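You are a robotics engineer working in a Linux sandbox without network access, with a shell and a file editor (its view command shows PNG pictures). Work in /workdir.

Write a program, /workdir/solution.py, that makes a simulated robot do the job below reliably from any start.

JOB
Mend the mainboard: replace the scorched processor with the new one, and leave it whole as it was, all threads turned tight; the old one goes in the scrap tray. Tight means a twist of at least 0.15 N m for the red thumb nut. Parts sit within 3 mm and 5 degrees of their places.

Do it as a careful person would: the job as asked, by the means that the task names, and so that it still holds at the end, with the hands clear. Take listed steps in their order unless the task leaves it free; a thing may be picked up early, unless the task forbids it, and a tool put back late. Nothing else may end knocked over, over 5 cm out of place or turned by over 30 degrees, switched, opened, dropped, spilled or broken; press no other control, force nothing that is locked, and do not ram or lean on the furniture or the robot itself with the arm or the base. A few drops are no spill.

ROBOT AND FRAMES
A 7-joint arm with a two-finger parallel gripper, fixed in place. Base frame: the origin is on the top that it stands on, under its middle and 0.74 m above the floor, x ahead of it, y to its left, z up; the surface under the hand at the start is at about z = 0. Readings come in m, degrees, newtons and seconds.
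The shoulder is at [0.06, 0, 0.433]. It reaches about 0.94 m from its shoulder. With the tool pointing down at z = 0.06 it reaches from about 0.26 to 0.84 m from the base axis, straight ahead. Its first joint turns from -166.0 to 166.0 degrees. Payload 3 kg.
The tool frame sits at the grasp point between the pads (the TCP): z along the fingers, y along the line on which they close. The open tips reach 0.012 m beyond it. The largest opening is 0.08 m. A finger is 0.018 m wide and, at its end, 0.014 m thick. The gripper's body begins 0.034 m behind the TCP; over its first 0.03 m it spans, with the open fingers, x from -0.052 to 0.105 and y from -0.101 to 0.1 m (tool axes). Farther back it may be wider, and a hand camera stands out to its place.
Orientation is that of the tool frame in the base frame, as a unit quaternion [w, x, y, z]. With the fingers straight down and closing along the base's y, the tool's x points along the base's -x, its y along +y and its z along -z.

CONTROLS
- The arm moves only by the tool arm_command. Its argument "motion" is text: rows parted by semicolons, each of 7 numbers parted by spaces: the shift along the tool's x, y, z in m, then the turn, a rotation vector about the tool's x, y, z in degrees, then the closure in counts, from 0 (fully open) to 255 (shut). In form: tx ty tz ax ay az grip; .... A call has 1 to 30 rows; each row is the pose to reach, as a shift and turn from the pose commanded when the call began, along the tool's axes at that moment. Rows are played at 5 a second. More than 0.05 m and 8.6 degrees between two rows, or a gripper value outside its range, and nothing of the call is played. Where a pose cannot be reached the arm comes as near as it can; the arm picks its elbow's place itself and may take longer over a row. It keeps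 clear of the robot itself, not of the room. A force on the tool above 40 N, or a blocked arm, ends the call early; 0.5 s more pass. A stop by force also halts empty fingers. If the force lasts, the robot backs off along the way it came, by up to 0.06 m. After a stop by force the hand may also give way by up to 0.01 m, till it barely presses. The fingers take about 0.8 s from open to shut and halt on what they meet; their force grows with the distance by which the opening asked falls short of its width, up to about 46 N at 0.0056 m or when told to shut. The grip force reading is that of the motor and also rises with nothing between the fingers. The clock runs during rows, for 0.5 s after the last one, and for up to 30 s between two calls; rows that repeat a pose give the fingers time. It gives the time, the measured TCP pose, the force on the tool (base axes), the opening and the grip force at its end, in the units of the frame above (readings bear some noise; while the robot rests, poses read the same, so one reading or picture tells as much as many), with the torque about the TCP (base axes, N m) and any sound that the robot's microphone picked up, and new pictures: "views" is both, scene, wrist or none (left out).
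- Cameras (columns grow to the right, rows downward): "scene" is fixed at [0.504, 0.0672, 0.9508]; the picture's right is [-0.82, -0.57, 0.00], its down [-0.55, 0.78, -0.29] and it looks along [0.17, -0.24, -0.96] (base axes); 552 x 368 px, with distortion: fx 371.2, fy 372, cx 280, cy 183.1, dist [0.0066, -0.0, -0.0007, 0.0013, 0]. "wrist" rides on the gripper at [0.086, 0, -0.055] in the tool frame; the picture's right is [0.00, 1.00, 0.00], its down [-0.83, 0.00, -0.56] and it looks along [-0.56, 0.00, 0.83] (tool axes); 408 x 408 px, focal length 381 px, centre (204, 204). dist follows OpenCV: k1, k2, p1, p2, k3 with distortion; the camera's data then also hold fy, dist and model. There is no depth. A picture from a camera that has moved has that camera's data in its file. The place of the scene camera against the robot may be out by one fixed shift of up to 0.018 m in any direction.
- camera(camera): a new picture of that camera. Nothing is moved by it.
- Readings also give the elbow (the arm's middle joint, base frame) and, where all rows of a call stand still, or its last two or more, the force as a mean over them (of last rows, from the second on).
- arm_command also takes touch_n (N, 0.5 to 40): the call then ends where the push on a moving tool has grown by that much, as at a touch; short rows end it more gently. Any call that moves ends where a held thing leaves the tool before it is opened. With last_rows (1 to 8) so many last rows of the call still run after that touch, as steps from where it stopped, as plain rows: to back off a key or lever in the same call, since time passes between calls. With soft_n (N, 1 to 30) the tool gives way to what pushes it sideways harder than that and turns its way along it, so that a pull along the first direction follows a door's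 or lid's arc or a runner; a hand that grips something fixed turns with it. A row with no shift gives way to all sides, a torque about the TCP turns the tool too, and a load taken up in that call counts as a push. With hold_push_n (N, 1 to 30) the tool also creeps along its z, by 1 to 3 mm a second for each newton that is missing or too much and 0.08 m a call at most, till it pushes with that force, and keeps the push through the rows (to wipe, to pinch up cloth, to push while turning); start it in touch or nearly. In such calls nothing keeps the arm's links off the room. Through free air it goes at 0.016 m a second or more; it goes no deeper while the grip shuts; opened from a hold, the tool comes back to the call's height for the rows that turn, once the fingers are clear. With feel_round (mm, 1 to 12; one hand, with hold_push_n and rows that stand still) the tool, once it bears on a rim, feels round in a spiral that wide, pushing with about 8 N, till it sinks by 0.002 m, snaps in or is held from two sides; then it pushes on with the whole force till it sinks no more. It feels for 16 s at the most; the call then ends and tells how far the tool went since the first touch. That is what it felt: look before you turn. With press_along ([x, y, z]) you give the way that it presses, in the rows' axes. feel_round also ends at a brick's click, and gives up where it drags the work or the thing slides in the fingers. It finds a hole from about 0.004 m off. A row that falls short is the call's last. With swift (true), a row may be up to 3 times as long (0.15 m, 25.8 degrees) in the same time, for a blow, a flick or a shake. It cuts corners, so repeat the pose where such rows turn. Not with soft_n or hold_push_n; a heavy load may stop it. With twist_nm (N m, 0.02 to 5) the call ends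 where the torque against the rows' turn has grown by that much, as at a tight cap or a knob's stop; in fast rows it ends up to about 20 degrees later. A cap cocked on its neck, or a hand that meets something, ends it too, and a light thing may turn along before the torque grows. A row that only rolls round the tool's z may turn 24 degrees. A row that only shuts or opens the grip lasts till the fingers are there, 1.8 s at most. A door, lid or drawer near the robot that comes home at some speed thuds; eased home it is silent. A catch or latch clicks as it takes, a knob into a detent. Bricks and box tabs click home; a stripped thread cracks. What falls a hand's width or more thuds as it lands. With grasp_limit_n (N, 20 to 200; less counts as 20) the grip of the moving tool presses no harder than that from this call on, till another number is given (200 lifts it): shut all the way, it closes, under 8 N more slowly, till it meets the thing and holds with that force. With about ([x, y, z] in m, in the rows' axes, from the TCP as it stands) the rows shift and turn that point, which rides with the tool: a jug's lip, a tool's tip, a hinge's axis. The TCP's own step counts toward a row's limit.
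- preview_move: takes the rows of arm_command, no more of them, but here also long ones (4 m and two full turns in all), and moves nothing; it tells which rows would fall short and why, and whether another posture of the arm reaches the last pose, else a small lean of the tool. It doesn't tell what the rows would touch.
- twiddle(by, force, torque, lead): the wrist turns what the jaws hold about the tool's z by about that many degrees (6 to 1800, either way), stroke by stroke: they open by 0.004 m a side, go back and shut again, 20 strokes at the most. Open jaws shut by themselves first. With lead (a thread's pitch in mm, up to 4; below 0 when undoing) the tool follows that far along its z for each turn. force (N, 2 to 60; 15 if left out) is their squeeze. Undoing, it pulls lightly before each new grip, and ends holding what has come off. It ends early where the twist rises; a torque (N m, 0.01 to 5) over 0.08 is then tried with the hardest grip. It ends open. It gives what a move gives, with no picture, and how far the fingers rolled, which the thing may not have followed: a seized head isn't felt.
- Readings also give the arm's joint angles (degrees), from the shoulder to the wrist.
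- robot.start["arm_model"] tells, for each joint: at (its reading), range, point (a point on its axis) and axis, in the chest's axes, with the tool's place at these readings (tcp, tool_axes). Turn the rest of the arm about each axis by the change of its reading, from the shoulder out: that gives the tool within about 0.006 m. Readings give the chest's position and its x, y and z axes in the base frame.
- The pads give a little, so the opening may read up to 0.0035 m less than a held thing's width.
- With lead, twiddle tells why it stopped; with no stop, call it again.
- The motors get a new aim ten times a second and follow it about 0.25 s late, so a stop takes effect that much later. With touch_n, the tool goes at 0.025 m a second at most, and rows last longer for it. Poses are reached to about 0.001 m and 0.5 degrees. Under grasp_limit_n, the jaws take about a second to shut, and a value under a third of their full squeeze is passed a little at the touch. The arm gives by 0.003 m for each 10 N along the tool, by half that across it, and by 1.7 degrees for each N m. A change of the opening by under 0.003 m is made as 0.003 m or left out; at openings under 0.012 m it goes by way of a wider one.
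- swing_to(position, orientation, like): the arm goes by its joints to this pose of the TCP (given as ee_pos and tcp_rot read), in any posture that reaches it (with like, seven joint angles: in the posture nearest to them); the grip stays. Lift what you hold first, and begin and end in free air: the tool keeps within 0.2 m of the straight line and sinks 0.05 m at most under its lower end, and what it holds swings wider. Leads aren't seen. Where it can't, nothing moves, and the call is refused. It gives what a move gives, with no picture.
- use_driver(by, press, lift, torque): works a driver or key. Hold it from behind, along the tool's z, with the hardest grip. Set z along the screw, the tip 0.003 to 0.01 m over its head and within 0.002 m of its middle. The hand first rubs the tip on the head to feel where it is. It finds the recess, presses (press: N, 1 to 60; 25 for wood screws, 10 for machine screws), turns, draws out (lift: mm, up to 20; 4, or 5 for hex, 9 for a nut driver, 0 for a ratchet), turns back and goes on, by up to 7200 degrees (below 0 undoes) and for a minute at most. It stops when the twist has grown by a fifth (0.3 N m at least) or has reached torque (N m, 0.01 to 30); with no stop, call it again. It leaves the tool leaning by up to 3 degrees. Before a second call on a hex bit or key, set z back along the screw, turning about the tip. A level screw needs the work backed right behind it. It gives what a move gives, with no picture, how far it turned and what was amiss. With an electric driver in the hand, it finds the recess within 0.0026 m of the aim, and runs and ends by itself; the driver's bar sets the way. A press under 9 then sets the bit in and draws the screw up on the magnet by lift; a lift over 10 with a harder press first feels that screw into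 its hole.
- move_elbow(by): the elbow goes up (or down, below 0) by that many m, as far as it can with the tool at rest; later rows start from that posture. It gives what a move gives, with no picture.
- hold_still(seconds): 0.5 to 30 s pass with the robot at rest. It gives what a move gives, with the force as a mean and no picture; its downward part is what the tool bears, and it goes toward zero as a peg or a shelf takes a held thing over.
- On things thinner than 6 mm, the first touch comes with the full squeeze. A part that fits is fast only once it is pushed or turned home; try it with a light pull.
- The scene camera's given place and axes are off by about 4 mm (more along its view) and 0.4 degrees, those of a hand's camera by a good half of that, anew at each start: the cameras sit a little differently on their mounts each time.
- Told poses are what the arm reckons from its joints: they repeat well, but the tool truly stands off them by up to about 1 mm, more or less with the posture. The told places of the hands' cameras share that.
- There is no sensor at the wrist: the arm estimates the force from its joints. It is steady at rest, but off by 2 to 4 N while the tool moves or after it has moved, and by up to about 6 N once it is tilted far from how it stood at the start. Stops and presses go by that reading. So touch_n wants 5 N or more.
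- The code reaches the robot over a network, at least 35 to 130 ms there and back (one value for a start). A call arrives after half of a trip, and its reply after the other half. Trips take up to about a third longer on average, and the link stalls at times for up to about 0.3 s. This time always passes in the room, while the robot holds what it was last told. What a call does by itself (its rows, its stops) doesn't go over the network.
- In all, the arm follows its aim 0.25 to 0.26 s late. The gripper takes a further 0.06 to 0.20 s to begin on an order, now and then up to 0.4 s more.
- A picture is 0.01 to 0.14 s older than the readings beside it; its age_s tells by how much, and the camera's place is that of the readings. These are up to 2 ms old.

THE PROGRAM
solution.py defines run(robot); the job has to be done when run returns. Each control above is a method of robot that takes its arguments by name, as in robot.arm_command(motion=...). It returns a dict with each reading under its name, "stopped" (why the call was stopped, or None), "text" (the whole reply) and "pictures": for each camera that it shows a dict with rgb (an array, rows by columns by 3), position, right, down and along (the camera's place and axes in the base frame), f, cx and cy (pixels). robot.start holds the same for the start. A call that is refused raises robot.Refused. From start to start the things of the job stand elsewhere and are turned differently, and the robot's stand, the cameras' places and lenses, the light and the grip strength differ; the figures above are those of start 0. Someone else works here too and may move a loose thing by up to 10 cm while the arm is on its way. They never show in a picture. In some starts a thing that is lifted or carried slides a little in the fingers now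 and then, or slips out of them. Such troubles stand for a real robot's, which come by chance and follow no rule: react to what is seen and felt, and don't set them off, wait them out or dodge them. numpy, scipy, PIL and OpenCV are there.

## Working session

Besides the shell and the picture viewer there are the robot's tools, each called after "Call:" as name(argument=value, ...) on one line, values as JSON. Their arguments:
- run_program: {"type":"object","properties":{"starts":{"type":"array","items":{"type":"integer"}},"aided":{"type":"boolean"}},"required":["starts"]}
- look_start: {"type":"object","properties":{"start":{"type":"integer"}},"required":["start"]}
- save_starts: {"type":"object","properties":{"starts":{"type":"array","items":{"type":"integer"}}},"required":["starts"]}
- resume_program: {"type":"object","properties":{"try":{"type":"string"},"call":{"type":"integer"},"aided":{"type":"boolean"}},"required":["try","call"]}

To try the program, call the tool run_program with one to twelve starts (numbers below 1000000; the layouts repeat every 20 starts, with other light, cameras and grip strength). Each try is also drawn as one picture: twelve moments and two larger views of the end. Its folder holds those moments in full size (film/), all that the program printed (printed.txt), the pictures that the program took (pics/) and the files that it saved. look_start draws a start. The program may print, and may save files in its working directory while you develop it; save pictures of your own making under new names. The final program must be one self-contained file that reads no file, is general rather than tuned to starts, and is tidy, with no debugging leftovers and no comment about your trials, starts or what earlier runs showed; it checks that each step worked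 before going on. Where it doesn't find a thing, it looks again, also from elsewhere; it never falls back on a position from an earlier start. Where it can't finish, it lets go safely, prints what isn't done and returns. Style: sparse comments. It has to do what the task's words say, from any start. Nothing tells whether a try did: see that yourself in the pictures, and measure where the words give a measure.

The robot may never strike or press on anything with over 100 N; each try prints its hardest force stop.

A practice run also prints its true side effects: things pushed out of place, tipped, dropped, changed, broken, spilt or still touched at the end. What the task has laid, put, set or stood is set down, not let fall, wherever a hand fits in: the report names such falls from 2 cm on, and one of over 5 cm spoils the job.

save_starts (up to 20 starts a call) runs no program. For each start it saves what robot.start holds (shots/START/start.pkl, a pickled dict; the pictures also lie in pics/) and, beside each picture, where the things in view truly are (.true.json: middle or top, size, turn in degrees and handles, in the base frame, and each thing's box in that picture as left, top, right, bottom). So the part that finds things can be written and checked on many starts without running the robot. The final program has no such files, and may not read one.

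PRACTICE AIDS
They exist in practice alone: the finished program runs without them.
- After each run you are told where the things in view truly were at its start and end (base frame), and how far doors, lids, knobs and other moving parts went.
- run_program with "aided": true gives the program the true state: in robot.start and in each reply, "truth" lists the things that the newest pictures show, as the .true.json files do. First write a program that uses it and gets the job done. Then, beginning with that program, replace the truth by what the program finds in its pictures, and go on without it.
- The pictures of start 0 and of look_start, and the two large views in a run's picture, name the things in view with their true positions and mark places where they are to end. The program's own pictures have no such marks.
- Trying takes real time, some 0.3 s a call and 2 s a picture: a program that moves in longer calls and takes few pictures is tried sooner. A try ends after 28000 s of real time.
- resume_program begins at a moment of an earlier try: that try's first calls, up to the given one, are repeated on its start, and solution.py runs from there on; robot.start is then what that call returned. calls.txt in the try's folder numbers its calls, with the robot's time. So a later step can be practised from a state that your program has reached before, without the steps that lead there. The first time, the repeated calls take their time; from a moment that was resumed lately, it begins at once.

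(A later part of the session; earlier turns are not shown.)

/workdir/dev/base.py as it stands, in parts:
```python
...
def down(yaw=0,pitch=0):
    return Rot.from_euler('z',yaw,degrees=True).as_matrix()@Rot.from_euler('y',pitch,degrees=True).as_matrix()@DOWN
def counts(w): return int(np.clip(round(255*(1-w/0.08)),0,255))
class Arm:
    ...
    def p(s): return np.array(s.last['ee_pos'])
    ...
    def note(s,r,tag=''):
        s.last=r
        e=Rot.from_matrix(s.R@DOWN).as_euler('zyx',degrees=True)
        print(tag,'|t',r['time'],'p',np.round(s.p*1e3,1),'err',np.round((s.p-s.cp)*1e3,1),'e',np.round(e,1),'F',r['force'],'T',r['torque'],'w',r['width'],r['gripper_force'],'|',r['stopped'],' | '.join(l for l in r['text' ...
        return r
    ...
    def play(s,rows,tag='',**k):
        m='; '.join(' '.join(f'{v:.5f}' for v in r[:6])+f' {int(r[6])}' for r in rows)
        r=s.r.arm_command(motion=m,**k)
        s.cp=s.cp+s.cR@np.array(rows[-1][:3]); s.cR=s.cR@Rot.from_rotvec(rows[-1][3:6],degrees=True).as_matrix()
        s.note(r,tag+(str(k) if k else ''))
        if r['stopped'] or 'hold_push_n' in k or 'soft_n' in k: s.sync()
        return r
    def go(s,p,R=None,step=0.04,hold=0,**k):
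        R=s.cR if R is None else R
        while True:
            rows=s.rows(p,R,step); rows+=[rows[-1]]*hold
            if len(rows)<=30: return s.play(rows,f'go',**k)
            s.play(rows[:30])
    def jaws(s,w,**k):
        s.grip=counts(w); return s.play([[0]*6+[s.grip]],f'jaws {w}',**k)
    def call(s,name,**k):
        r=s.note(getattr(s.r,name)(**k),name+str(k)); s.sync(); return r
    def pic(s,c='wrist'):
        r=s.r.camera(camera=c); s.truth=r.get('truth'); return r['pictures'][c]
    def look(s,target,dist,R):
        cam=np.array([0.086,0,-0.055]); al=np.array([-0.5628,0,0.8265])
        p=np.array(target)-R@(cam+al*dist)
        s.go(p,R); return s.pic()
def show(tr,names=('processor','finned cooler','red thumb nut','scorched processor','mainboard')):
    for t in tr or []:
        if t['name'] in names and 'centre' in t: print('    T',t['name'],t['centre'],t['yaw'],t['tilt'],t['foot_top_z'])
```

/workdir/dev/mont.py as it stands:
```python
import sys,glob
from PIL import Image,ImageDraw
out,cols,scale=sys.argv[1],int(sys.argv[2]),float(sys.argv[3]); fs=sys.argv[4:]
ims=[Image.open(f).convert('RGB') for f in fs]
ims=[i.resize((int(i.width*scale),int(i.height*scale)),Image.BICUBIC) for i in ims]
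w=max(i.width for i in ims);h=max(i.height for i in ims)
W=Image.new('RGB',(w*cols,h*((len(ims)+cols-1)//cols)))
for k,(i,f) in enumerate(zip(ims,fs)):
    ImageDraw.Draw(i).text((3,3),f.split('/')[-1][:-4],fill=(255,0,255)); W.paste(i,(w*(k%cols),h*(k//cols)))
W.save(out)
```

View /workdir/pics/m.png

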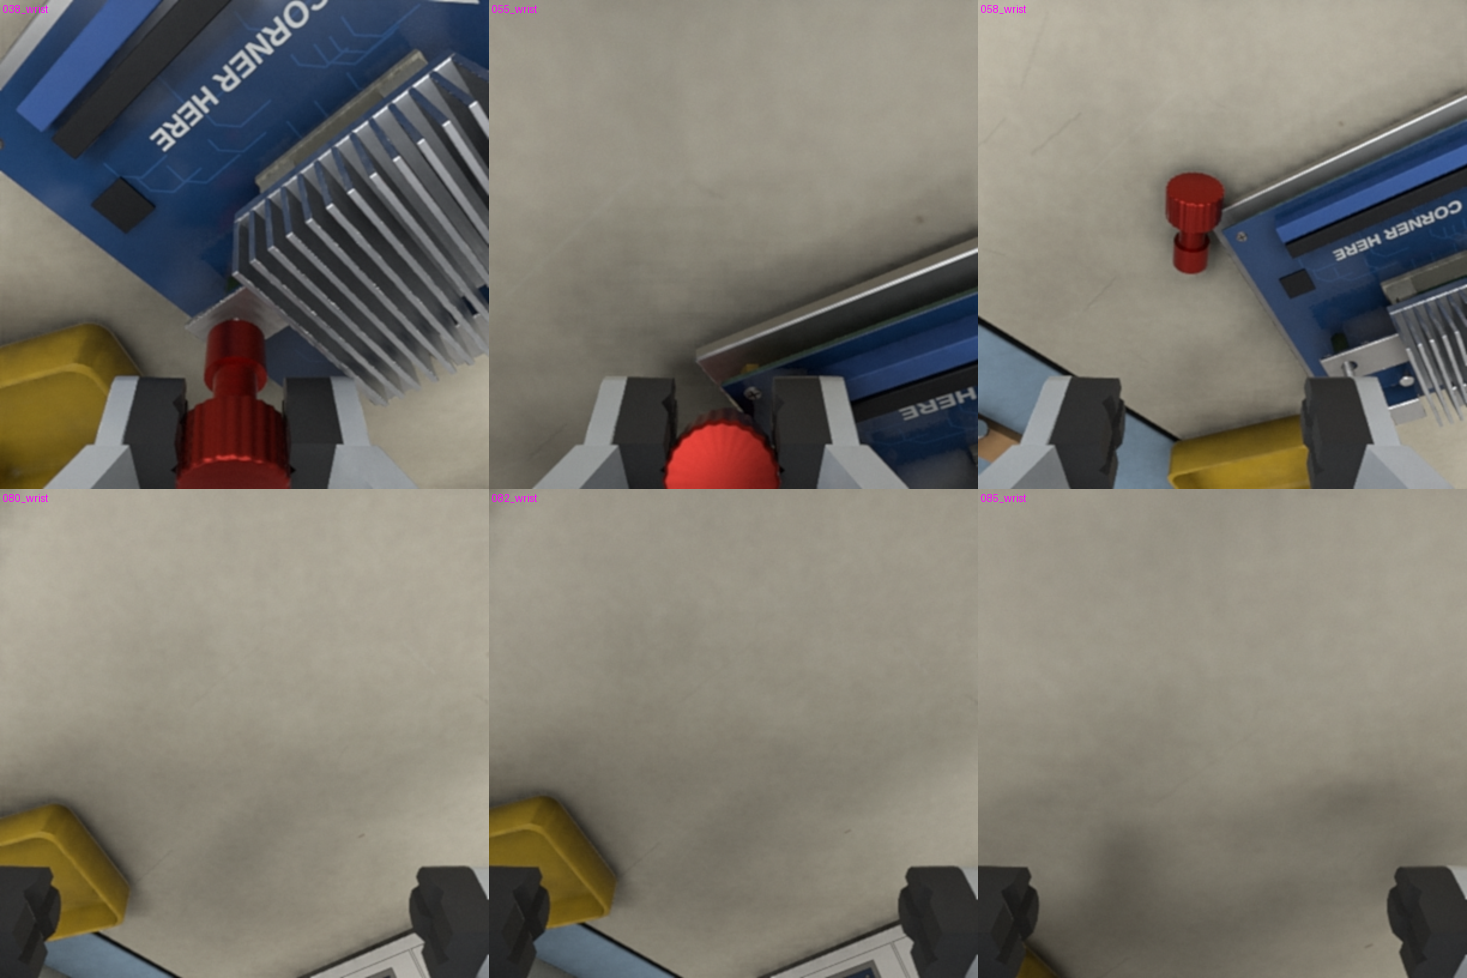

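```bash
cd /workdir; python3 - <<'E'
s=open('dev/base.py').read()
s=s.replace("        if r['stopped'] or 'hold_push_n'","        if 'out of reach' in r['text'] or 'passed its limit' in r['text']: raise SystemError('short')\n        if r['stopped'] or 'hold_push_n'")
s=s.replace("    def jaws(","""    def yaw(s):
        y=np.degrees(np.arctan2(-s.cR[1,0],-s.cR[0,0])); ref=np.degrees(np.arctan2(s.p[1],s.p[0]-0.06))-s.last['joint angles'][6]
        return ref+(y-ref+180)%360-180
    def turn(s,yaw):
        d=yaw-s.yaw(); n=int(abs(d)//15)+1
        s.play([[0,0,0,0,0,-d*k/n,s.grip] for k in range(1,n+1)],'turn')
    def jaws(""")
s=s.replace("'|',r['stopped'],' | '.join(l for","'|',' | '.join(l[:90] for")
open('dev/base.py','w').write(s)
E
cat dev/base.py > solution.py; cat >> solution.py <<'E'
def run(robot):
    a=Arm(robot,255)
    a.turn(0); print(a.last['joint angles'])
    a.go([0.48,-0.10,0.12],down())
    a.go([0.48,-0.10,0.045])
    a.pic()
    a.go([0.48,-0.10,0.028],step=0.001,touch_n=5)
    a.pic(); show(a.truth)
    a.jaws(0.04)
    a.go([0.48,-0.10,0.11])
    a.pic(); show(a.truth)
    a.go([0.58,-0.253,0.11])
    a.pic()
    a.go([0.58,-0.253,0.068],step=0.01)
    for i in range(3):
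        r=a.call('twiddle',by=-1800,lead=-0.7,force=20)
        a.pic(); show(a.truth,('red thumb nut',))
        if r['width']<0.024: break
    a.grip=255
    a.go(a.p+[0,0,0.04],step=0.005)
    a.turn(0); print(a.last['joint angles'])
    a.go([0.54,-0.10,0.12],down())
    a.go([0.54,-0.10,0.045])
    a.go([0.54,-0.10,0.028],step=0.001,touch_n=5)
    a.jaws(0.04)
    a.go([0.54,-0.10,0.11])
    a.pic(); show(a.truth)
    a.grip=0
    a.go([0.53,-0.253,0.11])
    a.pic()
    a.look([0.53,-0.253,0.03],0.2,down(-90,-20))
    a.go([0.53,-0.253,0.11],down())
    a.go([0.53,-0.253,0.048],step=0.01)
    a.pic()
    print('.'*3000)
E
```

```text
(no output)
```

Call:
resume_program(try="004_start14", call=25, aided=true)

```text
start 14: the program ran to its end; ended at 440 s after 33 calls; force stops 0; side effects: none; picture: runs/006_start14/film.png
truly, at the start (base frame, m): processor middle [0.625, -0.085, 0.018], turned 180.0 degrees; finned cooler middle [0.53, -0.253, 0.04], turned -180.0 degrees; red thumb nut middle [0.58, -0.253, 0.051], turned -180.0 degrees; red thumb nut middle [0.48, -0.253, 0.051], turned -180.0 degrees; scrap tray top [0.371, -0.26, 0.004], turned -21.0 degrees; chip stand middle [0.625, -0.085, 0.008], turned 180.0 degrees; white triac carton middle [0.735, -0.12, 0.009], turned -90.0 degrees; cartridge fuse middle [0.27, -0.119, 0.011], turned -180.0 degrees
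truly, at the end (base frame, m): processor middle [0.625, -0.085, 0.018], turned 180.0 degrees; finned cooler middle [0.53, -0.253, 0.04], turned -180.0 degrees; red thumb nut middle [0.539, -0.101, 0.019], turned -9.0 degrees; red thumb nut middle [0.479, -0.1, 0.019], turned 172.0 degrees; scorched processor middle [0.53, -0.253, 0.024], turned -180.0 degrees; mainboard middle [0.53, -0.244, 0.02], turned -180.0 degrees; chip stand middle [0.625, -0.085, 0.008], turned 180.0 degrees; orange fuse carton middle [0.735, -0.25, 0.009], turned -90.0 degrees; white triac carton middle [0.735, -0.12, 0.009], turned -90.0 degrees; leaflet middle [0.56, -0.539, 0.133], turned 180.0 degrees; fuse rest middle [0.27, -0.14, 0.005], turned 180.0 degrees; cartridge fuse middle [0.27, -0.119, 0.011], turned -180.0 degrees; blue mailer right inner wall middle [0.829, -0.159, 0.002], turned to 0.0 degrees (shut 90.0, open 0.0); ring choke middle [0.2, -0.175, 0.007], turned -180.0 degrees; dimmer cover middle [0.197, -0.345, 0.041], turned 180.0 degrees; blue mailer right wall top middle [0.862, -0.159, 0.002], turned to 0.0 degrees (shut 90.0, open 0.0)
truly, parts that move: blue mailer right inner wall turns from 90 (shut) to 0 (open) degrees: 0 at the start, 0 to 0 on the way, 0 at the end; blue mailer right wall top turns from 90 (shut) to 0 (open) degrees: 0 at the start, 0 to 0 on the way, 0 at the end; blue mailer right back ear turns from 90 (shut) to 0 (open) degrees: 0 at the start, 0 to 0 on the way, 0 at the end; blue mailer right outer wall turns from 90 (shut) to 0 (open) degrees: -0 at the start, -0 to -0 on the way, -0 at the end
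................................................................................................................................................................................................................................................................................................................................................................................................................................................................................................................................................................................................................................................................................................................................................................................................................................................................................................................................................................................................................................................................................................................................................................................................................................................................................................................................................................................................................................................................................................................................................................................................................................................................................................................................................................................................................................................................................................................................................................................................................................................................................................................................................................................................................................................................................................................................................................................................................................................................................................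...................................................................................................
```

```bash
cd /workdir; d=$(ls -d runs/* | tail -1); echo $d; grep -v "mainboard\|T proc\|\.\.\.\.\." $d/printed.txt | head -52; tail -1 $d/calls.txt; python3 dev/mont.py pics/m.png 3 1.2 $(ls $d/pics/*wrist.png | tail -10| sed -n '2,4p;8,10p')
```

```text
runs/006_start14
turn |t 229.6 p [ 480.  -252.4  105.7] err [-0.2  0.1  0. ] e [ 0.5 -0.3 -0.2] F [-0.5, 0.9, 0.4] T [0.07, -0.24, 0.03] w 0.0214 20.2 | 
[-33.7, 30.0, 1.9, 136.3, -4.3, 13.3, -28.3]
go |t 231.0 p [ 480.1 -100.   119.8] err [ 0.1 -0.  -0.2] e [ 0.3 -0.  -0.1] F [-0.1, -0.1, 1.0] T [0.11, -0.07, 0.04] w 0.0214 20.2 | 
go |t 231.9 p [ 479.8 -100.3   44.8] err [-0.2 -0.3 -0.2] e [ 0.3 -0.1  0. ] F [0.3, 0.6, 1.1] T [0.09, -0.12, 0.09] w 0.0214 19.9 | 
go{'touch_n': 5} |t 235.2 p [ 479.8 -100.4   33.6] err [-0.2 -0.4  5.6] e [ 0.3 -0.1  0. ] F [0.0, 0.0, 1.3] T [0.3, -0.07, 0.03] w 0.0214 20.4 | stopped in row 13: the force on the tool changed by as much as was asked; the commanded po
    T finned cooler [0.53, -0.253, 0.04] -180.0 0 [0.026, 0.054]
    T red thumb nut [0.58, -0.253, 0.051] 180.0 0 [0.032, 0.07]
    T red thumb nut [0.479, -0.1, 0.019] 172.0 0 [0.0, 0.038]
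jaws 0.04 |t 236.2 p [ 479.8 -100.4   33.5] err [ 0.   0.  -0.1] e [ 0.3 -0.1  0. ] F [0.3, 0.0, 1.3] T [0.31, -0.06, 0.03] w 0.0403 0.1 | mean force: [0.22, 0.19, 1.21]
go |t 237.2 p [ 479.8 -100.2  110.2] err [-0.2 -0.2  0.2] e [ 0.3 -0.1 -0.1] F [-0.4, 0.6, -0.4] T [0.03, -0.27, -0.19] w 0.0403 0.0 | 
    T finned cooler [0.53, -0.253, 0.04] -180.0 0 [0.026, 0.054]
    T red thumb nut [0.58, -0.253, 0.051] 180.0 0 [0.032, 0.07]
    T red thumb nut [0.479, -0.1, 0.019] 172.0 0 [0.0, 0.038]
go |t 238.8 p [ 580.  -253.6  109.1] err [ 0.  -0.6 -0.9] e [0.3 0.1 0.1] F [0.4, 0.7, 1.5] T [0.03, 0.02, -0.07] w 0.0403 0.1 | 
go |t 240.4 p [ 579.4 -253.1   68.4] err [-0.6 -0.1  0.4] e [ 0.3 -0.  -0.1] F [-0.6, 0.4, 1.6] T [0.11, -0.16, -0.01] w 0.0403 0.1 | 
twiddle{'by': -1800, 'lead': -0.7, 'force': 20} |t 312.6 p [ 580.  -252.4   70.5] err [0.  0.6 2.5] e [-159.1   -0.    -0.7] F [-0.5, 0.5, -0.2] T [0.04, -0.01, 0.24] w 0.0334 0.0 | mean force: [-0.43, 0.58, -0.33] | fingers rolled: -921.0 | strokes: 7
    T red thumb nut [0.58, -0.252, 0.053] 13.0 0 [0.034, 0.072]
twiddle{'by': -1800, 'lead': -0.7, 'force': 20} |t 386.1 p [ 579.9 -252.5   71.9] err [-0.1 -0.1  1.4] e [-158.8   -0.2   -0.3] F [-0.5, 0.7, 0.6] T [0.1, -0.16, -0.04] w 0.0343 0.2 | mean force: [-0.54, 0.68, 0.68] | fingers rolled: -900.0 | strokes: 6
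    T red thumb nut [0.58, -0.252, 0.055] -168.0 0 [0.036, 0.074]
twiddle{'by': -1800, 'lead': -0.7, 'force': 20} |t 416.8 p [ 580.3 -252.3   77.4] err [0.4 0.2 5.5] e [-158.9   -0.3   -0.2] F [0.2, -0.6, -0.6] T [0.1, -0.08, -0.16] w 0.0214 19.9 | fingers rolled: -360.0 | strokes: 3 | stopped: it has come off its thread and is still held
    T red thumb nut [0.58, -0.252, 0.06] -168.0 0 [0.041, 0.079]
go |t 419.0 p [ 580.  -252.5  118.1] err [-0.3 -0.2  0.7] e [-158.9   -0.3   -0.2] F [0.1, 0.9, 1.0] T [0.05, -0.08, -0.2] w 0.0214 20.4 | 
turn |t 422.4 p [ 580.  -252.6  117.4] err [-0.3 -0.3  0. ] e [ 0.3 -0.3 -0.1] F [0.1, 1.0, 0.2] T [0.0, 0.12, -0.05] w 0.0214 20.8 | 
[-27.8, 36.4, 1.7, 119.0, -2.4, 24.4, -24.6]
go |t 423.7 p [ 539.1 -100.   120.3] err [-0.9  0.   0.3] e [ 0.2 -0.1 -0.1] F [-0.1, 0.6, 0.6] T [0.2, -0.06, 0.09] w 0.0214 20.1 | 
go |t 424.7 p [ 540.1 -100.8   45.9] err [ 0.1 -0.8  0.9] e [ 0.2 -0.1 -0.1] F [-1.7, 0.9, 1.6] T [0.06, -0.21, 0.05] w 0.0214 21.0 | 
go{'touch_n': 5} |t 427.8 p [ 539.5 -100.6   36.2] err [-0.5 -0.6  8.2] e [ 0.2 -0.1 -0.1] F [-0.8, 0.6, 1.0] T [0.06, -0.09, 0.0] w 0.0214 21.1 | stopped in row 13: the force on the tool changed by as much as was asked; the commanded po
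jaws 0.04 |t 428.9 p [ 539.5 -100.6   36.2] err [0. 0. 0.] e [ 0.2 -0.1 -0.1] F [-0.7, 0.7, 0.8] T [0.07, -0.09, 0.0] w 0.0403 0.0 | mean force: [-0.78, 0.83, 0.89]
go |t 429.9 p [539.6 -99.4 109.4] err [-0.4  0.6 -0.6] e [ 0.2 -0.1 -0.1] F [-0.2, 0.7, 0.0] T [0.22, -0.09, -0.15] w 0.0403 0.0 | 
    T finned cooler [0.53, -0.253, 0.04] -180.0 0 [0.027, 0.054]
    T red thumb nut [0.539, -0.101, 0.019] -9.0 0 [0.0, 0.038]
    T red thumb nut [0.479, -0.1, 0.019] 172.0 0 [0.0, 0.038]
go |t 431.4 p [ 529.7 -253.6  109.7] err [-0.3 -0.6 -0.3] e [ 0.2 -0.1  0. ] F [-1.4, 0.8, 1.1] T [0.03, -0.11, -0.03] w 0.08 0.1 | 
go |t 434.9 p [ 530.6 -190.3  124.8] err [0.6 0.  0.2] e [-90.1  -0.1 -20. ] F [-0.2, -0.7, 0.1] T [0.21, -0.22, 0.0] w 0.08 0.1 | 
go |t 438.3 p [ 529.6 -253.4  110.2] err [-0.4 -0.4  0.2] e [-0.   0.1  0.3] F [-0.2, 2.2, 1.1] T [0.01, -0.11, 0.08] w 0.08 0.2 | 
go |t 440.2 p [ 529.5 -252.1   47.3] err [-0.5  0.9 -0.7] e [-0.1  0.1  0.3] F [0.2, 1.3, 2.7] T [-0.03, -0.08, 0.2] w 0.08 0.1 | 
58 440.3 s camera
```

View /workdir/pics/m.png

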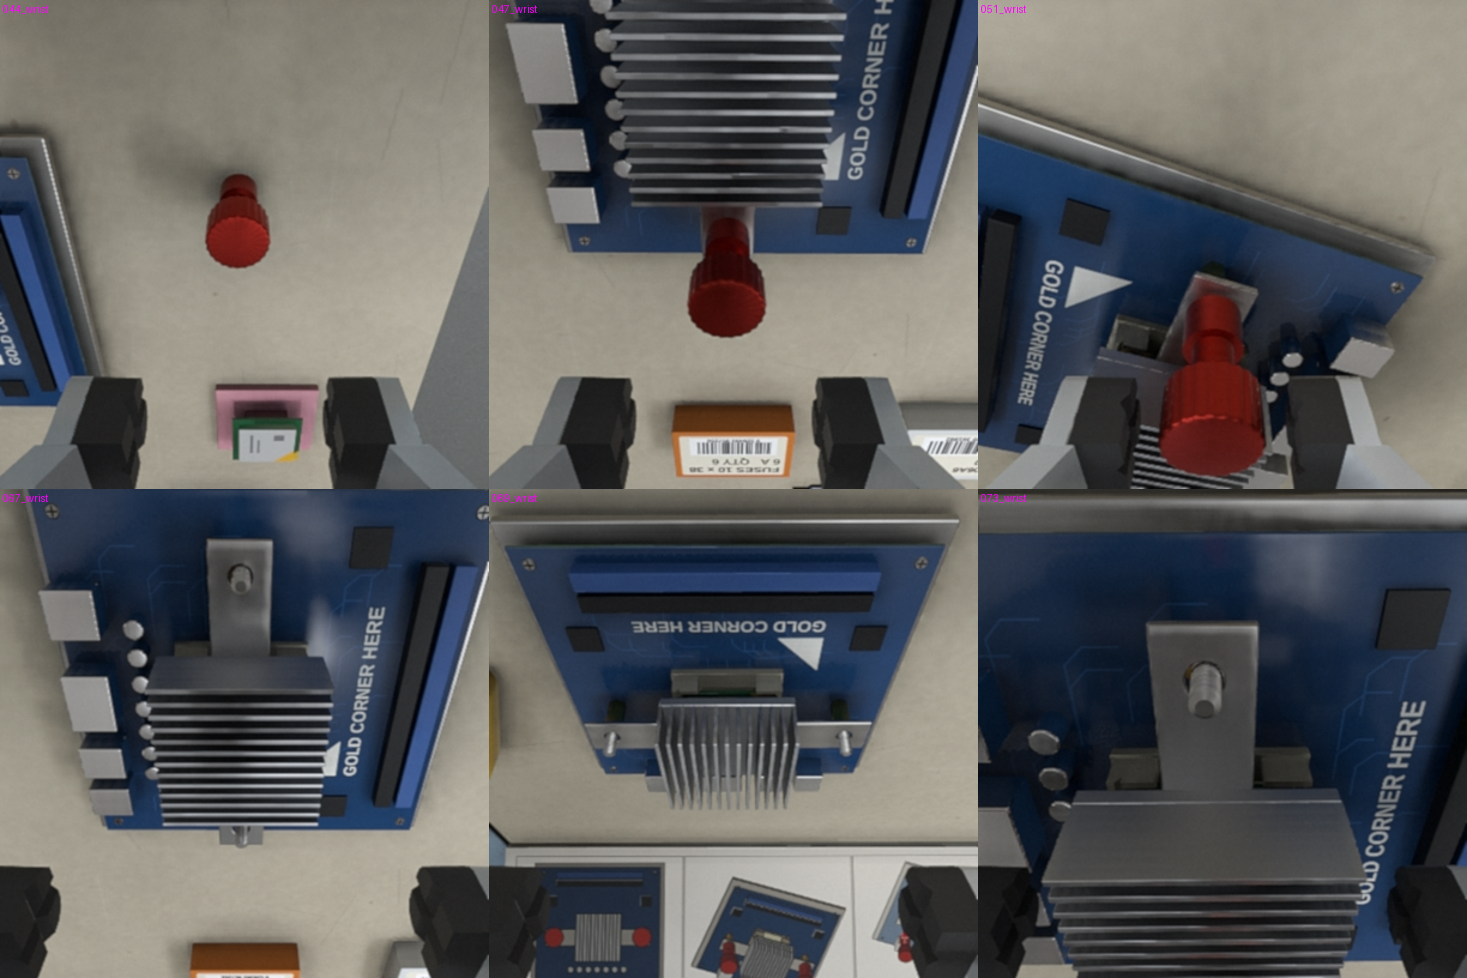

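```bash
cd /workdir; cat > dev/last.sh <<'E'
d=$(ls -d runs/* | tail -1); echo $d; grep -v "T mainboard\|^ *$" $d/printed.txt | head -${1:-60}; tail -1 $d/calls.txt; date
E
cat dev/base.py > solution.py; cat >> solution.py <<'E'
def run(robot):
    a=Arm(robot,0)
    a.go([0.53,-0.253,0.046],down())
    a.jaws(0,grasp_limit_n=30)
    a.pic()
    a.go([0.53,-0.253,0.062],step=0.003)
    a.pic()
    a.go([0.53,-0.253,0.11])
    a.go([0.38,-0.12,0.11])
    a.go([0.38,-0.12,0.03])
    a.pic()
    a.go([0.38,-0.12,0.012],step=0.001,touch_n=5)
    a.jaws(0.08)
    a.go([0.38,-0.12,0.11])
    a.pic(); show(a.truth,['finned cooler'])
    a.go([0.53,-0.253,0.11])
    a.pic()
    a.look([0.53,-0.253,0.02],0.17,down(0,34))
    a.look([0.53,-0.253,0.02],0.17,down(-90,-25))
    a.go([0.53,-0.253,0.06],down(-90))
    a.pic()
    a.go([0.53,-0.253,0.08],down(-90))
    a.go([0.53,-0.253,0.08],down())
    a.jaws(0.054)
    a.go([0.53,-0.253,0.05],step=0.01)
    a.pic(); show(a.truth,['scorched processor'])
    print('\n'*3000)
E
```

```text
(no output)
```

Call:
resume_program(try="006_start14", call=58, aided=true)

```text
start 14: the program ran to its end; ended at 470 s after 26 calls; force stops 0; side effects: none; picture: runs/007_start14/film.png
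truly, at the start (base frame, m): processor middle [0.625, -0.085, 0.018], turned 180.0 degrees; finned cooler middle [0.53, -0.253, 0.04], turned -180.0 degrees; red thumb nut middle [0.58, -0.253, 0.051], turned -180.0 degrees; red thumb nut middle [0.48, -0.253, 0.051], turned -180.0 degrees; scrap tray top [0.371, -0.26, 0.004], turned -21.0 degrees; chip stand middle [0.625, -0.085, 0.008], turned 180.0 degrees; white triac carton middle [0.735, -0.12, 0.009], turned -90.0 degrees; cartridge fuse middle [0.27, -0.119, 0.011], turned -180.0 degrees
truly, at the end (base frame, m): processor middle [0.625, -0.085, 0.018], turned 180.0 degrees; finned cooler middle [0.381, -0.121, 0.014], turned -180.0 degrees; red thumb nut middle [0.539, -0.101, 0.019], turned -9.0 degrees; red thumb nut middle [0.479, -0.1, 0.019], turned 172.0 degrees; scorched processor middle [0.53, -0.253, 0.024], turned -180.0 degrees; mainboard middle [0.53, -0.244, 0.02], turned -180.0 degrees; chip stand middle [0.625, -0.085, 0.008], turned 180.0 degrees; orange fuse carton middle [0.735, -0.25, 0.009], turned -90.0 degrees; white triac carton middle [0.735, -0.12, 0.009], turned -90.0 degrees; cartridge fuse middle [0.27, -0.163, 0.011], turned -180.0 degrees; leaflet middle [0.56, -0.539, 0.133], turned 180.0 degrees; fuse rest middle [0.27, -0.14, 0.005], turned 180.0 degrees; cartridge fuse middle [0.27, -0.119, 0.011], turned -180.0 degrees; blue mailer right inner wall middle [0.829, -0.159, 0.002], turned to 0.0 degrees (shut 90.0, open 0.0); ring choke middle [0.2, -0.175, 0.007], turned -180.0 degrees; dimmer cover middle [0.197, -0.345, 0.041], turned 180.0 degrees
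truly, parts that move: blue mailer right inner wall turns from 90 (shut) to 0 (open) degrees: 0 at the start, 0 to 0 on the way, 0 at the end; blue mailer right wall top turns from 90 (shut) to 0 (open) degrees: 0 at the start, 0 to 0 on the way, 0 at the end; blue mailer right back ear turns from 90 (shut) to 0 (open) degrees: 0 at the start, 0 to 0 on the way, 0 at the end; blue mailer right outer wall turns from 90 (shut) to 0 (open) degrees: -0 at the start, -0 to -0 on the way, -0 at the end
```

```bash
cd /workdir; . dev/last.sh; python3 dev/mont.py pics/m.png 3 1.4 $(ls $d/pics/*wrist.png | tail -9)
```

```text
runs/007_start14
go |t 441.1 p [ 529.9 -253.8   46.1] err [-0.1 -0.8  0.1] e [-0.1  0.3 -0.1] F [0.2, 1.7, 1.8] T [0.07, 0.0, 0.16] w 0.08 0.0 | 
jaws 0{'grasp_limit_n': 30} |t 443.3 p [ 529.9 -253.7   46. ] err [-0.1 -0.7  0. ] e [-0.1  0.3 -0.1] F [0.3, 1.6, 2.1] T [0.07, 0.0, 0.16] w 0.052 25.4 | mean force: [0.27, 1.55, 1.99]
go |t 445.1 p [ 530.2 -253.6   62.7] err [ 0.2 -0.6  0.7] e [-0.1  0.2 -0.1] F [-0.7, 0.9, -1.6] T [-0.01, -0.11, -0.15] w 0.052 25.1 | 
go |t 446.1 p [ 530.4 -253.   110. ] err [ 0.4  0.  -0. ] e [-0.1  0.3 -0.1] F [-0.3, 0.4, -1.3] T [0.07, -0.1, 0.03] w 0.052 25.0 | 
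go |t 447.9 p [ 379.9 -120.1  110.4] err [-0.1 -0.1  0.4] e [-0.1  0.3 -0.1] F [0.8, 0.4, -1.1] T [0.08, -0.04, -0.03] w 0.052 25.4 | 
go |t 449.0 p [ 380.6 -120.4   29.9] err [ 0.6 -0.4 -0.1] e [-0.1  0.2 -0.1] F [-0.1, 0.4, -0.8] T [0.04, -0.04, 0.08] w 0.052 24.9 | 
go{'touch_n': 5} |t 452.1 p [ 380.7 -120.4   19.6] err [ 0.7 -0.4  7.6] e [-0.1  0.2 -0.1] F [-0.3, 1.1, 1.4] T [0.05, -0.04, 0.06] w 0.052 25.5 | stopped in row 12: the force on the tool changed by as much as was asked; the commanded po
jaws 0.08 |t 453.3 p [ 380.7 -120.4   19.6] err [0. 0. 0.] e [-0.1  0.2 -0.1] F [-0.2, 1.0, 1.1] T [0.04, -0.05, 0.06] w 0.0798 0.1 | mean force: [-0.18, 1.02, 1.29]
go |t 454.4 p [ 378.4 -119.8  110.2] err [-1.6  0.2  0.2] e [-0.1  0.2 -0.1] F [0.7, -0.6, -0.8] T [0.21, 0.07, -0.08] w 0.0798 0.0 | 
    T finned cooler [0.381, -0.121, 0.014] -180.0 0 [0.0, 0.027]
go |t 456.2 p [ 529.8 -253.   110.8] err [-0.2  0.   0.8] e [-0.1  0.3  0. ] F [-1.1, 1.1, 0.6] T [-0.05, -0.11, 0.07] w 0.0798 0.0 | 
go |t 457.8 p [ 569.6 -253.6   97.4] err [-0.2 -0.6  1.1] e [-0.1 33.9 -0.1] F [-0.4, 0.6, 1.1] T [-0.05, -0.11, -0.08] w 0.0798 0.1 | 
go |t 461.4 p [ 529.8 -208.4   94.3] err [-0.2 -0.3  0.9] e [-90.3  -0.1 -25. ] F [1.0, 0.5, 0.9] T [0.1, -0.03, 0.15] w 0.0798 0.0 | 
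go |t 462.8 p [ 530.  -252.7   61.1] err [0.  0.3 1.1] e [-89.7   0.1  -0.2] F [-0.5, 1.5, 0.0] T [-0.11, -0.04, 0.07] w 0.0798 0.0 | 
go |t 463.6 p [ 528.9 -252.6   80.4] err [-1.1  0.4  0.4] e [-89.8  -0.   -0.2] F [0.2, -0.1, 1.1] T [0.2, 0.05, 0.01] w 0.0798 0.2 | 
go |t 466.8 p [ 529.6 -252.6   80.6] err [-0.4  0.4  0.6] e [ 0.2  0.1 -0.2] F [-0.1, 0.0, 0.0] T [0.09, -0.04, -0.09] w 0.0798 0.0 | 
jaws 0.054 |t 468.1 p [ 529.6 -252.6   80.4] err [-0.4  0.4  0.4] e [ 0.1  0.1 -0.2] F [-0.2, -0.1, -0.1] T [0.1, -0.05, -0.08] w 0.0543 0.1 | mean force: [-0.14, 0.08, 0.02]
go |t 469.5 p [ 529.5 -253.2   50.5] err [-0.5 -0.2  0.5] e [ 0.1  0.1 -0.2] F [-0.8, 1.3, 0.9] T [-0.04, -0.12, 0.05] w 0.0543 0.1 | 
    T scorched processor [0.53, -0.253, 0.024] -180.0 0 [0.022, 0.027]
84 469.6 s camera
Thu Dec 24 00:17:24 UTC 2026
```

View /workdir/pics/m.png

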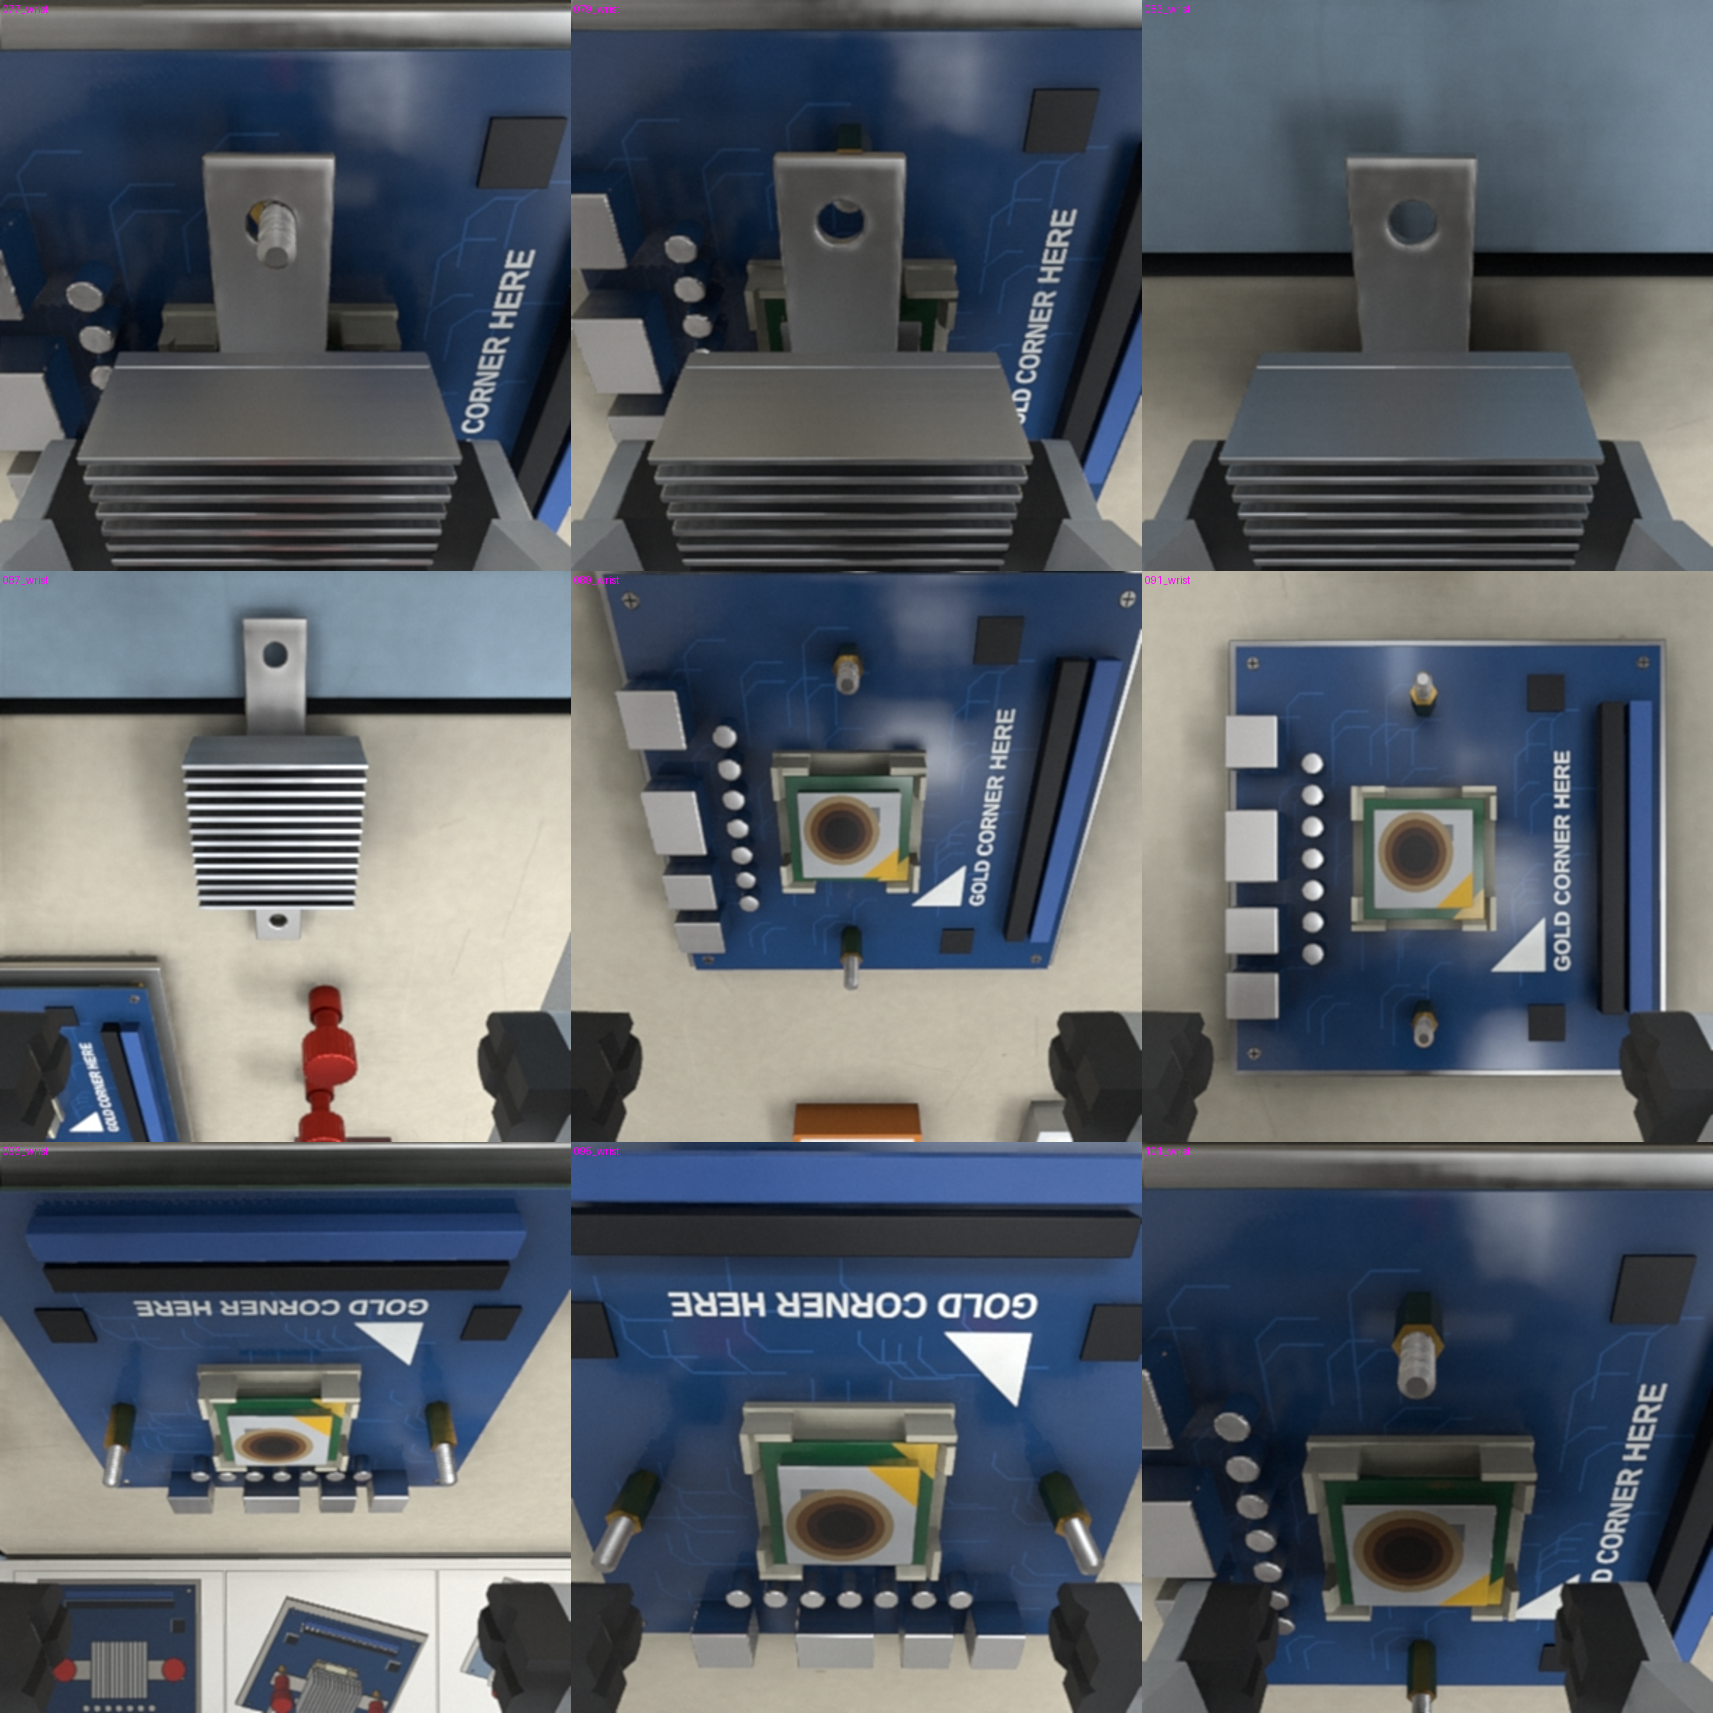

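```bash
cd /workdir; cat > dev/vis.py <<'E'
import json,glob,numpy as np,cv2
from PIL import Image
np.set_printoptions(suppress=True,precision=2,linewidth=170)
def load(f):
    if isinstance(f,tuple): f=glob.glob(f'/workdir/runs/{f[0]:03d}_*/pics/{f[1]:03d}_*.png')[-1]
    d=json.load(open(f[:-4]+'.json'))
    for k in('position','right','down','along','dist'):
        if k in d:d[k]=np.array(d[k],float)
    d['rgb']=np.array(Image.open(f).convert('RGB')); return d
def ray(d,u,v):
    r=d['along']+d['right']*(u-d['cx'])/d['f']+d['down']*(v-d['cy'])/d['f']; return r/np.linalg.norm(r)
def tri(obs):
    A=np.zeros((3,3));b=np.zeros(3)
    for d,u,v in obs:
        r=ray(d,u,v);M=np.eye(3)-np.outer(r,r);A+=M;b+=M@d['position']
    return np.linalg.solve(A,b)
E
cat > dev/t1.py <<'E'
from vis import *
ids=[77,79,83,87,89,91,93,95,100]
fs=sorted(glob.glob('/workdir/runs/007_start14/pics/*wrist.png'))[-9:]
P=[load(f) for f in fs]
def o(x,y):
    k=int(x//571)+3*int(y//571); return P[k],(x%571)/1.4,(y%571)/1.4
pts={'tri right-angle':[(961,905),(1545,971),(1032,1333),(424,1322)],
'tri -y':[(911,905),(1490,971),(1017,1407),(410,1365)],
'tri -x':[(966,865),(1545,918),(943,1332),(354,1322)],
'stud- tip':[(847,688),(1424,677),(602,1562),(1417,1387)],
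'stud+ tip':[(851,987),(1423,1042),(1094,1564),(448,1483)],
'cap0':[(724,737),(1312,763),(738,1599),(200,1476),(1232,1426)],
'cap6':[(749,904),(1313,954),(960,1600),(363,1476)],
'lid -x-y':[(797,793),(1374,810),(775,1565),(1343,1505)],
'lid +x+y':[(895,881),(1473,908),(919,1467),(331,1416),(1487,1606)],
'sub -x+y':[(913,776),(1483,798),(759,1442),(1515,1481)],
'screw--':[(630,600),(1253,663)],
'screw-+':[(1128,599),(1643,662)],
'screw+-':[(708,960),(1254,1054)],
'io0 -x+y':[(677,692),(1277,716),(694,1625)],
'io0 +x+y':[(686,749),(1277,767),(756,1625)],
'sock -x-y top':[(772,769),(1351,787),(756,1579)],
'sock +x+y top':[(918,892),(1496,930),(957,1420)],
'sock -x+y base':[(926,753),(744,1403),(1532,1437),(199,1366)],
'ram black -x-y':[(1059,660),(1602,702)],
}
for n,l in pts.items(): print(n,(tri([o(*q) for q in l])-[0.53,-0.2527,0])*1e3)
E
cd dev; python3 t1.py
```

```text
tri right-angle [36.62 38.21 11.98]
tri -y [36.61 19.88 11.97]
tri -x [18.49 38.25 12.04]
stud- tip [-50.95  -1.56  40.9 ]
stud+ tip [49.86 -2.19 39.36]
cap0 [-31.51 -37.07  21.06]
cap6 [ 29.06 -37.32  20.54]
lid -x-y [-17.07 -16.76  27.78]
lid +x+y [14.11 13.   26.28]
sub -x+y [-19.69  16.75  23.18]
screw-- [-64.59 -58.48  14.1 ]
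screw-+ [-64.52  69.89  14.21]
screw+- [ 64.53 -58.75  13.46]
io0 -x+y [-44.98 -47.47  22.63]
io0 +x+y [-28.49 -48.07  22.  ]
sock -x-y top [-23.64 -23.88  25.5 ]
sock +x+y top [22.38 21.11 21.24]
sock -x+y base [-24.33  21.51  14.29]
ram black -x-y [-50.27  54.56  17.94]
```

```bash
cd /workdir; python3 - <<'E'
s=open('dev/base.py').read()
s=s.replace("    def jaws(","""    def fine(s,p,R=None):
        s.go(p,R,step=0.01)
        for i in range(3):
            e=np.array(p)-s.p
            if np.abs(e[:2]).max()<0.00025: break
            s.go(s.cp+e)
    def jaws(""")
open('dev/base.py','w').write(s)
E
cat dev/base.py > solution.py; cat >> solution.py <<'E'
def run(robot):
    a=Arm(robot,0)
    X,Y=0.53,-0.2526
    a.go([X,Y,0.046],down())
    a.jaws(0,grasp_limit_n=30)
    a.go([X,Y,0.062],step=0.003)
    a.go([X,Y,0.11])
    a.go([0.39,-0.12,0.11])
    a.go([0.39,-0.12,0.03])
    a.go([0.39,-0.12,0.012],step=0.001,touch_n=5)
    a.jaws(0.08)
    a.go([0.39,-0.12,0.09])
    a.pic()
    a.grip=counts(0.046)
    a.go([X,Y,0.09])
    a.fine([X,Y,0.045])
    a.go(a.cp+[0,0,-0.022],step=0.001,touch_n=5)
    a.pic()
    a.go(a.cp+[0,0,0.001])
    a.jaws(0,grasp_limit_n=20)
    a.pic()
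    a.go(a.cp+[0,0,0.012],step=0.002)
    a.pic(); show(a.truth,['scorched processor'])
    a.go([X,Y,0.07])
    a.pic()
    a.go([0.371,-0.26,0.07],down(69))
    a.go([0.371,-0.26,0.03])
    a.pic()
    a.go([0.371,-0.26,0.005],step=0.001,touch_n=5)
    a.jaws(0.046)
    a.go([0.371,-0.26,0.1])
    a.pic(); show(a.truth,['scorched processor'])
    a.go([X,Y,0.1],down(90)); a.pic()
    a.go([X,Y,0.1],down(150)); a.pic()
    a.go([X,Y,0.16],down(45)); a.pic()
    a.go([X,Y,0.16],down(-45)); a.pic()
    a.go([0.625,-0.085,0.08],down())
    a.pic()
    a.fine([0.625,-0.085,0.04])
    a.pic()
    a.go(a.cp+[0,0,-0.017],step=0.002,touch_n=5)
    a.jaws(0,grasp_limit_n=20)
    a.pic()
    a.go(a.cp+[0,0,0.05])
    a.go([X,Y,0.07])
    a.fine([X,Y,0.04])
    a.pic(); show(a.truth,['processor'])
    a.go(a.cp+[0,0,-0.016],step=0.001,touch_n=5)
    a.pic(); show(a.truth,['processor'])
    a.jaws(0.044)
    a.go([X,Y,0.07],step=0.01)
    a.pic(); show(a.truth,['processor'])
    a.grip=0
    a.go([0.39,-0.12,0.09])
    a.fine([0.39,-0.12,0.020])
    a.jaws(0,grasp_limit_n=30)
    a.pic()
    a.go([0.39,-0.12,0.09])
    a.go([X,Y,0.09])
    a.pic()
    a.fine([X,Y,0.063])
    a.pic()
    a.go(a.cp+[0,0,-0.022],step=0.001,touch_n=5)
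    a.pic(); show(a.truth)
    a.jaws(0.08)
    a.go([X,Y,0.1])
    a.grip=counts(0.04)
    a.go([0.4795,-0.1003,0.1])
    a.fine([0.4795,-0.1003,0.035])
    a.jaws(0,grasp_limit_n=30)
    a.pic()
    a.go([0.48,-0.1,0.1])
    a.go([X-0.05,Y,0.1])
    a.fine([X-0.05,Y,0.08])
    a.pic()
    a.go(a.cp+[0,0,-0.015],step=0.001,touch_n=5)
    a.pic(); show(a.truth,['red thumb nut'])
    for i in range(4):
        r=a.call('twiddle',by=1800,lead=0.7,force=20,torque=0.22)
        a.pic(); show(a.truth,('red thumb nut',))
        if r['stopped']: break
    print(r['text'])
    print('\n'*3000)
E
```

```text
(no output)
```

Call:
resume_program(try="006_start14", call=58, aided=true)

```text
start 14: the program ran to its end; ended at 734 s after 96 calls; force stops 0; side effects: none; picture: runs/008_start14/film.png
truly, at the start (base frame, m): processor middle [0.625, -0.085, 0.018], turned 180.0 degrees; finned cooler middle [0.53, -0.253, 0.04], turned -180.0 degrees; red thumb nut middle [0.58, -0.253, 0.051], turned -180.0 degrees; red thumb nut middle [0.48, -0.253, 0.051], turned -180.0 degrees; scrap tray top [0.371, -0.26, 0.004], turned -21.0 degrees; chip stand middle [0.625, -0.085, 0.008], turned 180.0 degrees; white triac carton middle [0.735, -0.12, 0.009], turned -90.0 degrees; cartridge fuse middle [0.27, -0.119, 0.011], turned -180.0 degrees
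truly, at the end (base frame, m): finned cooler middle [0.529, -0.252, 0.04], turned -180.0 degrees; red thumb nut middle [0.539, -0.101, 0.019], turned -9.0 degrees; red thumb nut middle [0.478, -0.252, 0.049], turned 59.0 degrees; mainboard middle [0.528, -0.244, 0.02], turned -180.0 degrees; scrap tray middle [0.372, -0.26, 0.011], turned -22.0 degrees; chip stand middle [0.625, -0.085, 0.008], turned -180.0 degrees; orange fuse carton middle [0.735, -0.25, 0.009], turned -90.0 degrees; leaflet middle [0.56, -0.539, 0.133], turned 180.0 degrees; white triac carton middle [0.735, -0.12, 0.009], turned -90.0 degrees; dimmer cover middle [0.197, -0.345, 0.041], turned 180.0 degrees; ring choke middle [0.2, -0.115, 0.007], turned -180.0 degrees; blue mailer right inner wall middle [0.829, -0.159, 0.002], turned to 0.0 degrees (shut 90.0, open 0.0); triac module middle [0.135, -0.115, 0.017], turned 180.0 degrees; blue mailer right wall top middle [0.862, -0.159, 0.002], turned to 0.0 degrees (shut 90.0, open 0.0); blue mailer right back ear middle [0.905, -0.245, 0.002], turned to 0.0 degrees (shut 90.0, open 0.0); blue mailer right outer wall middle [0.896, -0.159, 0.002], turned to -0.0 degrees (shut 90.0, open 0.0)
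truly, parts that move: blue mailer right inner wall turns from 90 (shut) to 0 (open) degrees: 0 at the start, 0 to 0 on the way, 0 at the end; blue mailer right wall top turns from 90 (shut) to 0 (open) degrees: 0 at the start, 0 to 0 on the way, 0 at the end; blue mailer right front ear turns from 90 (shut) to 0 (open) degrees: -0 at the start, -0 to -0 on the way, -0 at the end; blue mailer right outer wall turns from 90 (shut) to 0 (open) degrees: -0 at the start, -0 to -0 on the way, -0 at the end; blue mailer right back ear turns from 90 (shut) to 0 (open) degrees: 0 at the start, 0 to 0 on the way, 0 at the end; blue mailer right lid wing turns from 90 (shut) to 0 (open) degrees: 0 at the start, 0 to 0 on the way, 0 at the end
```

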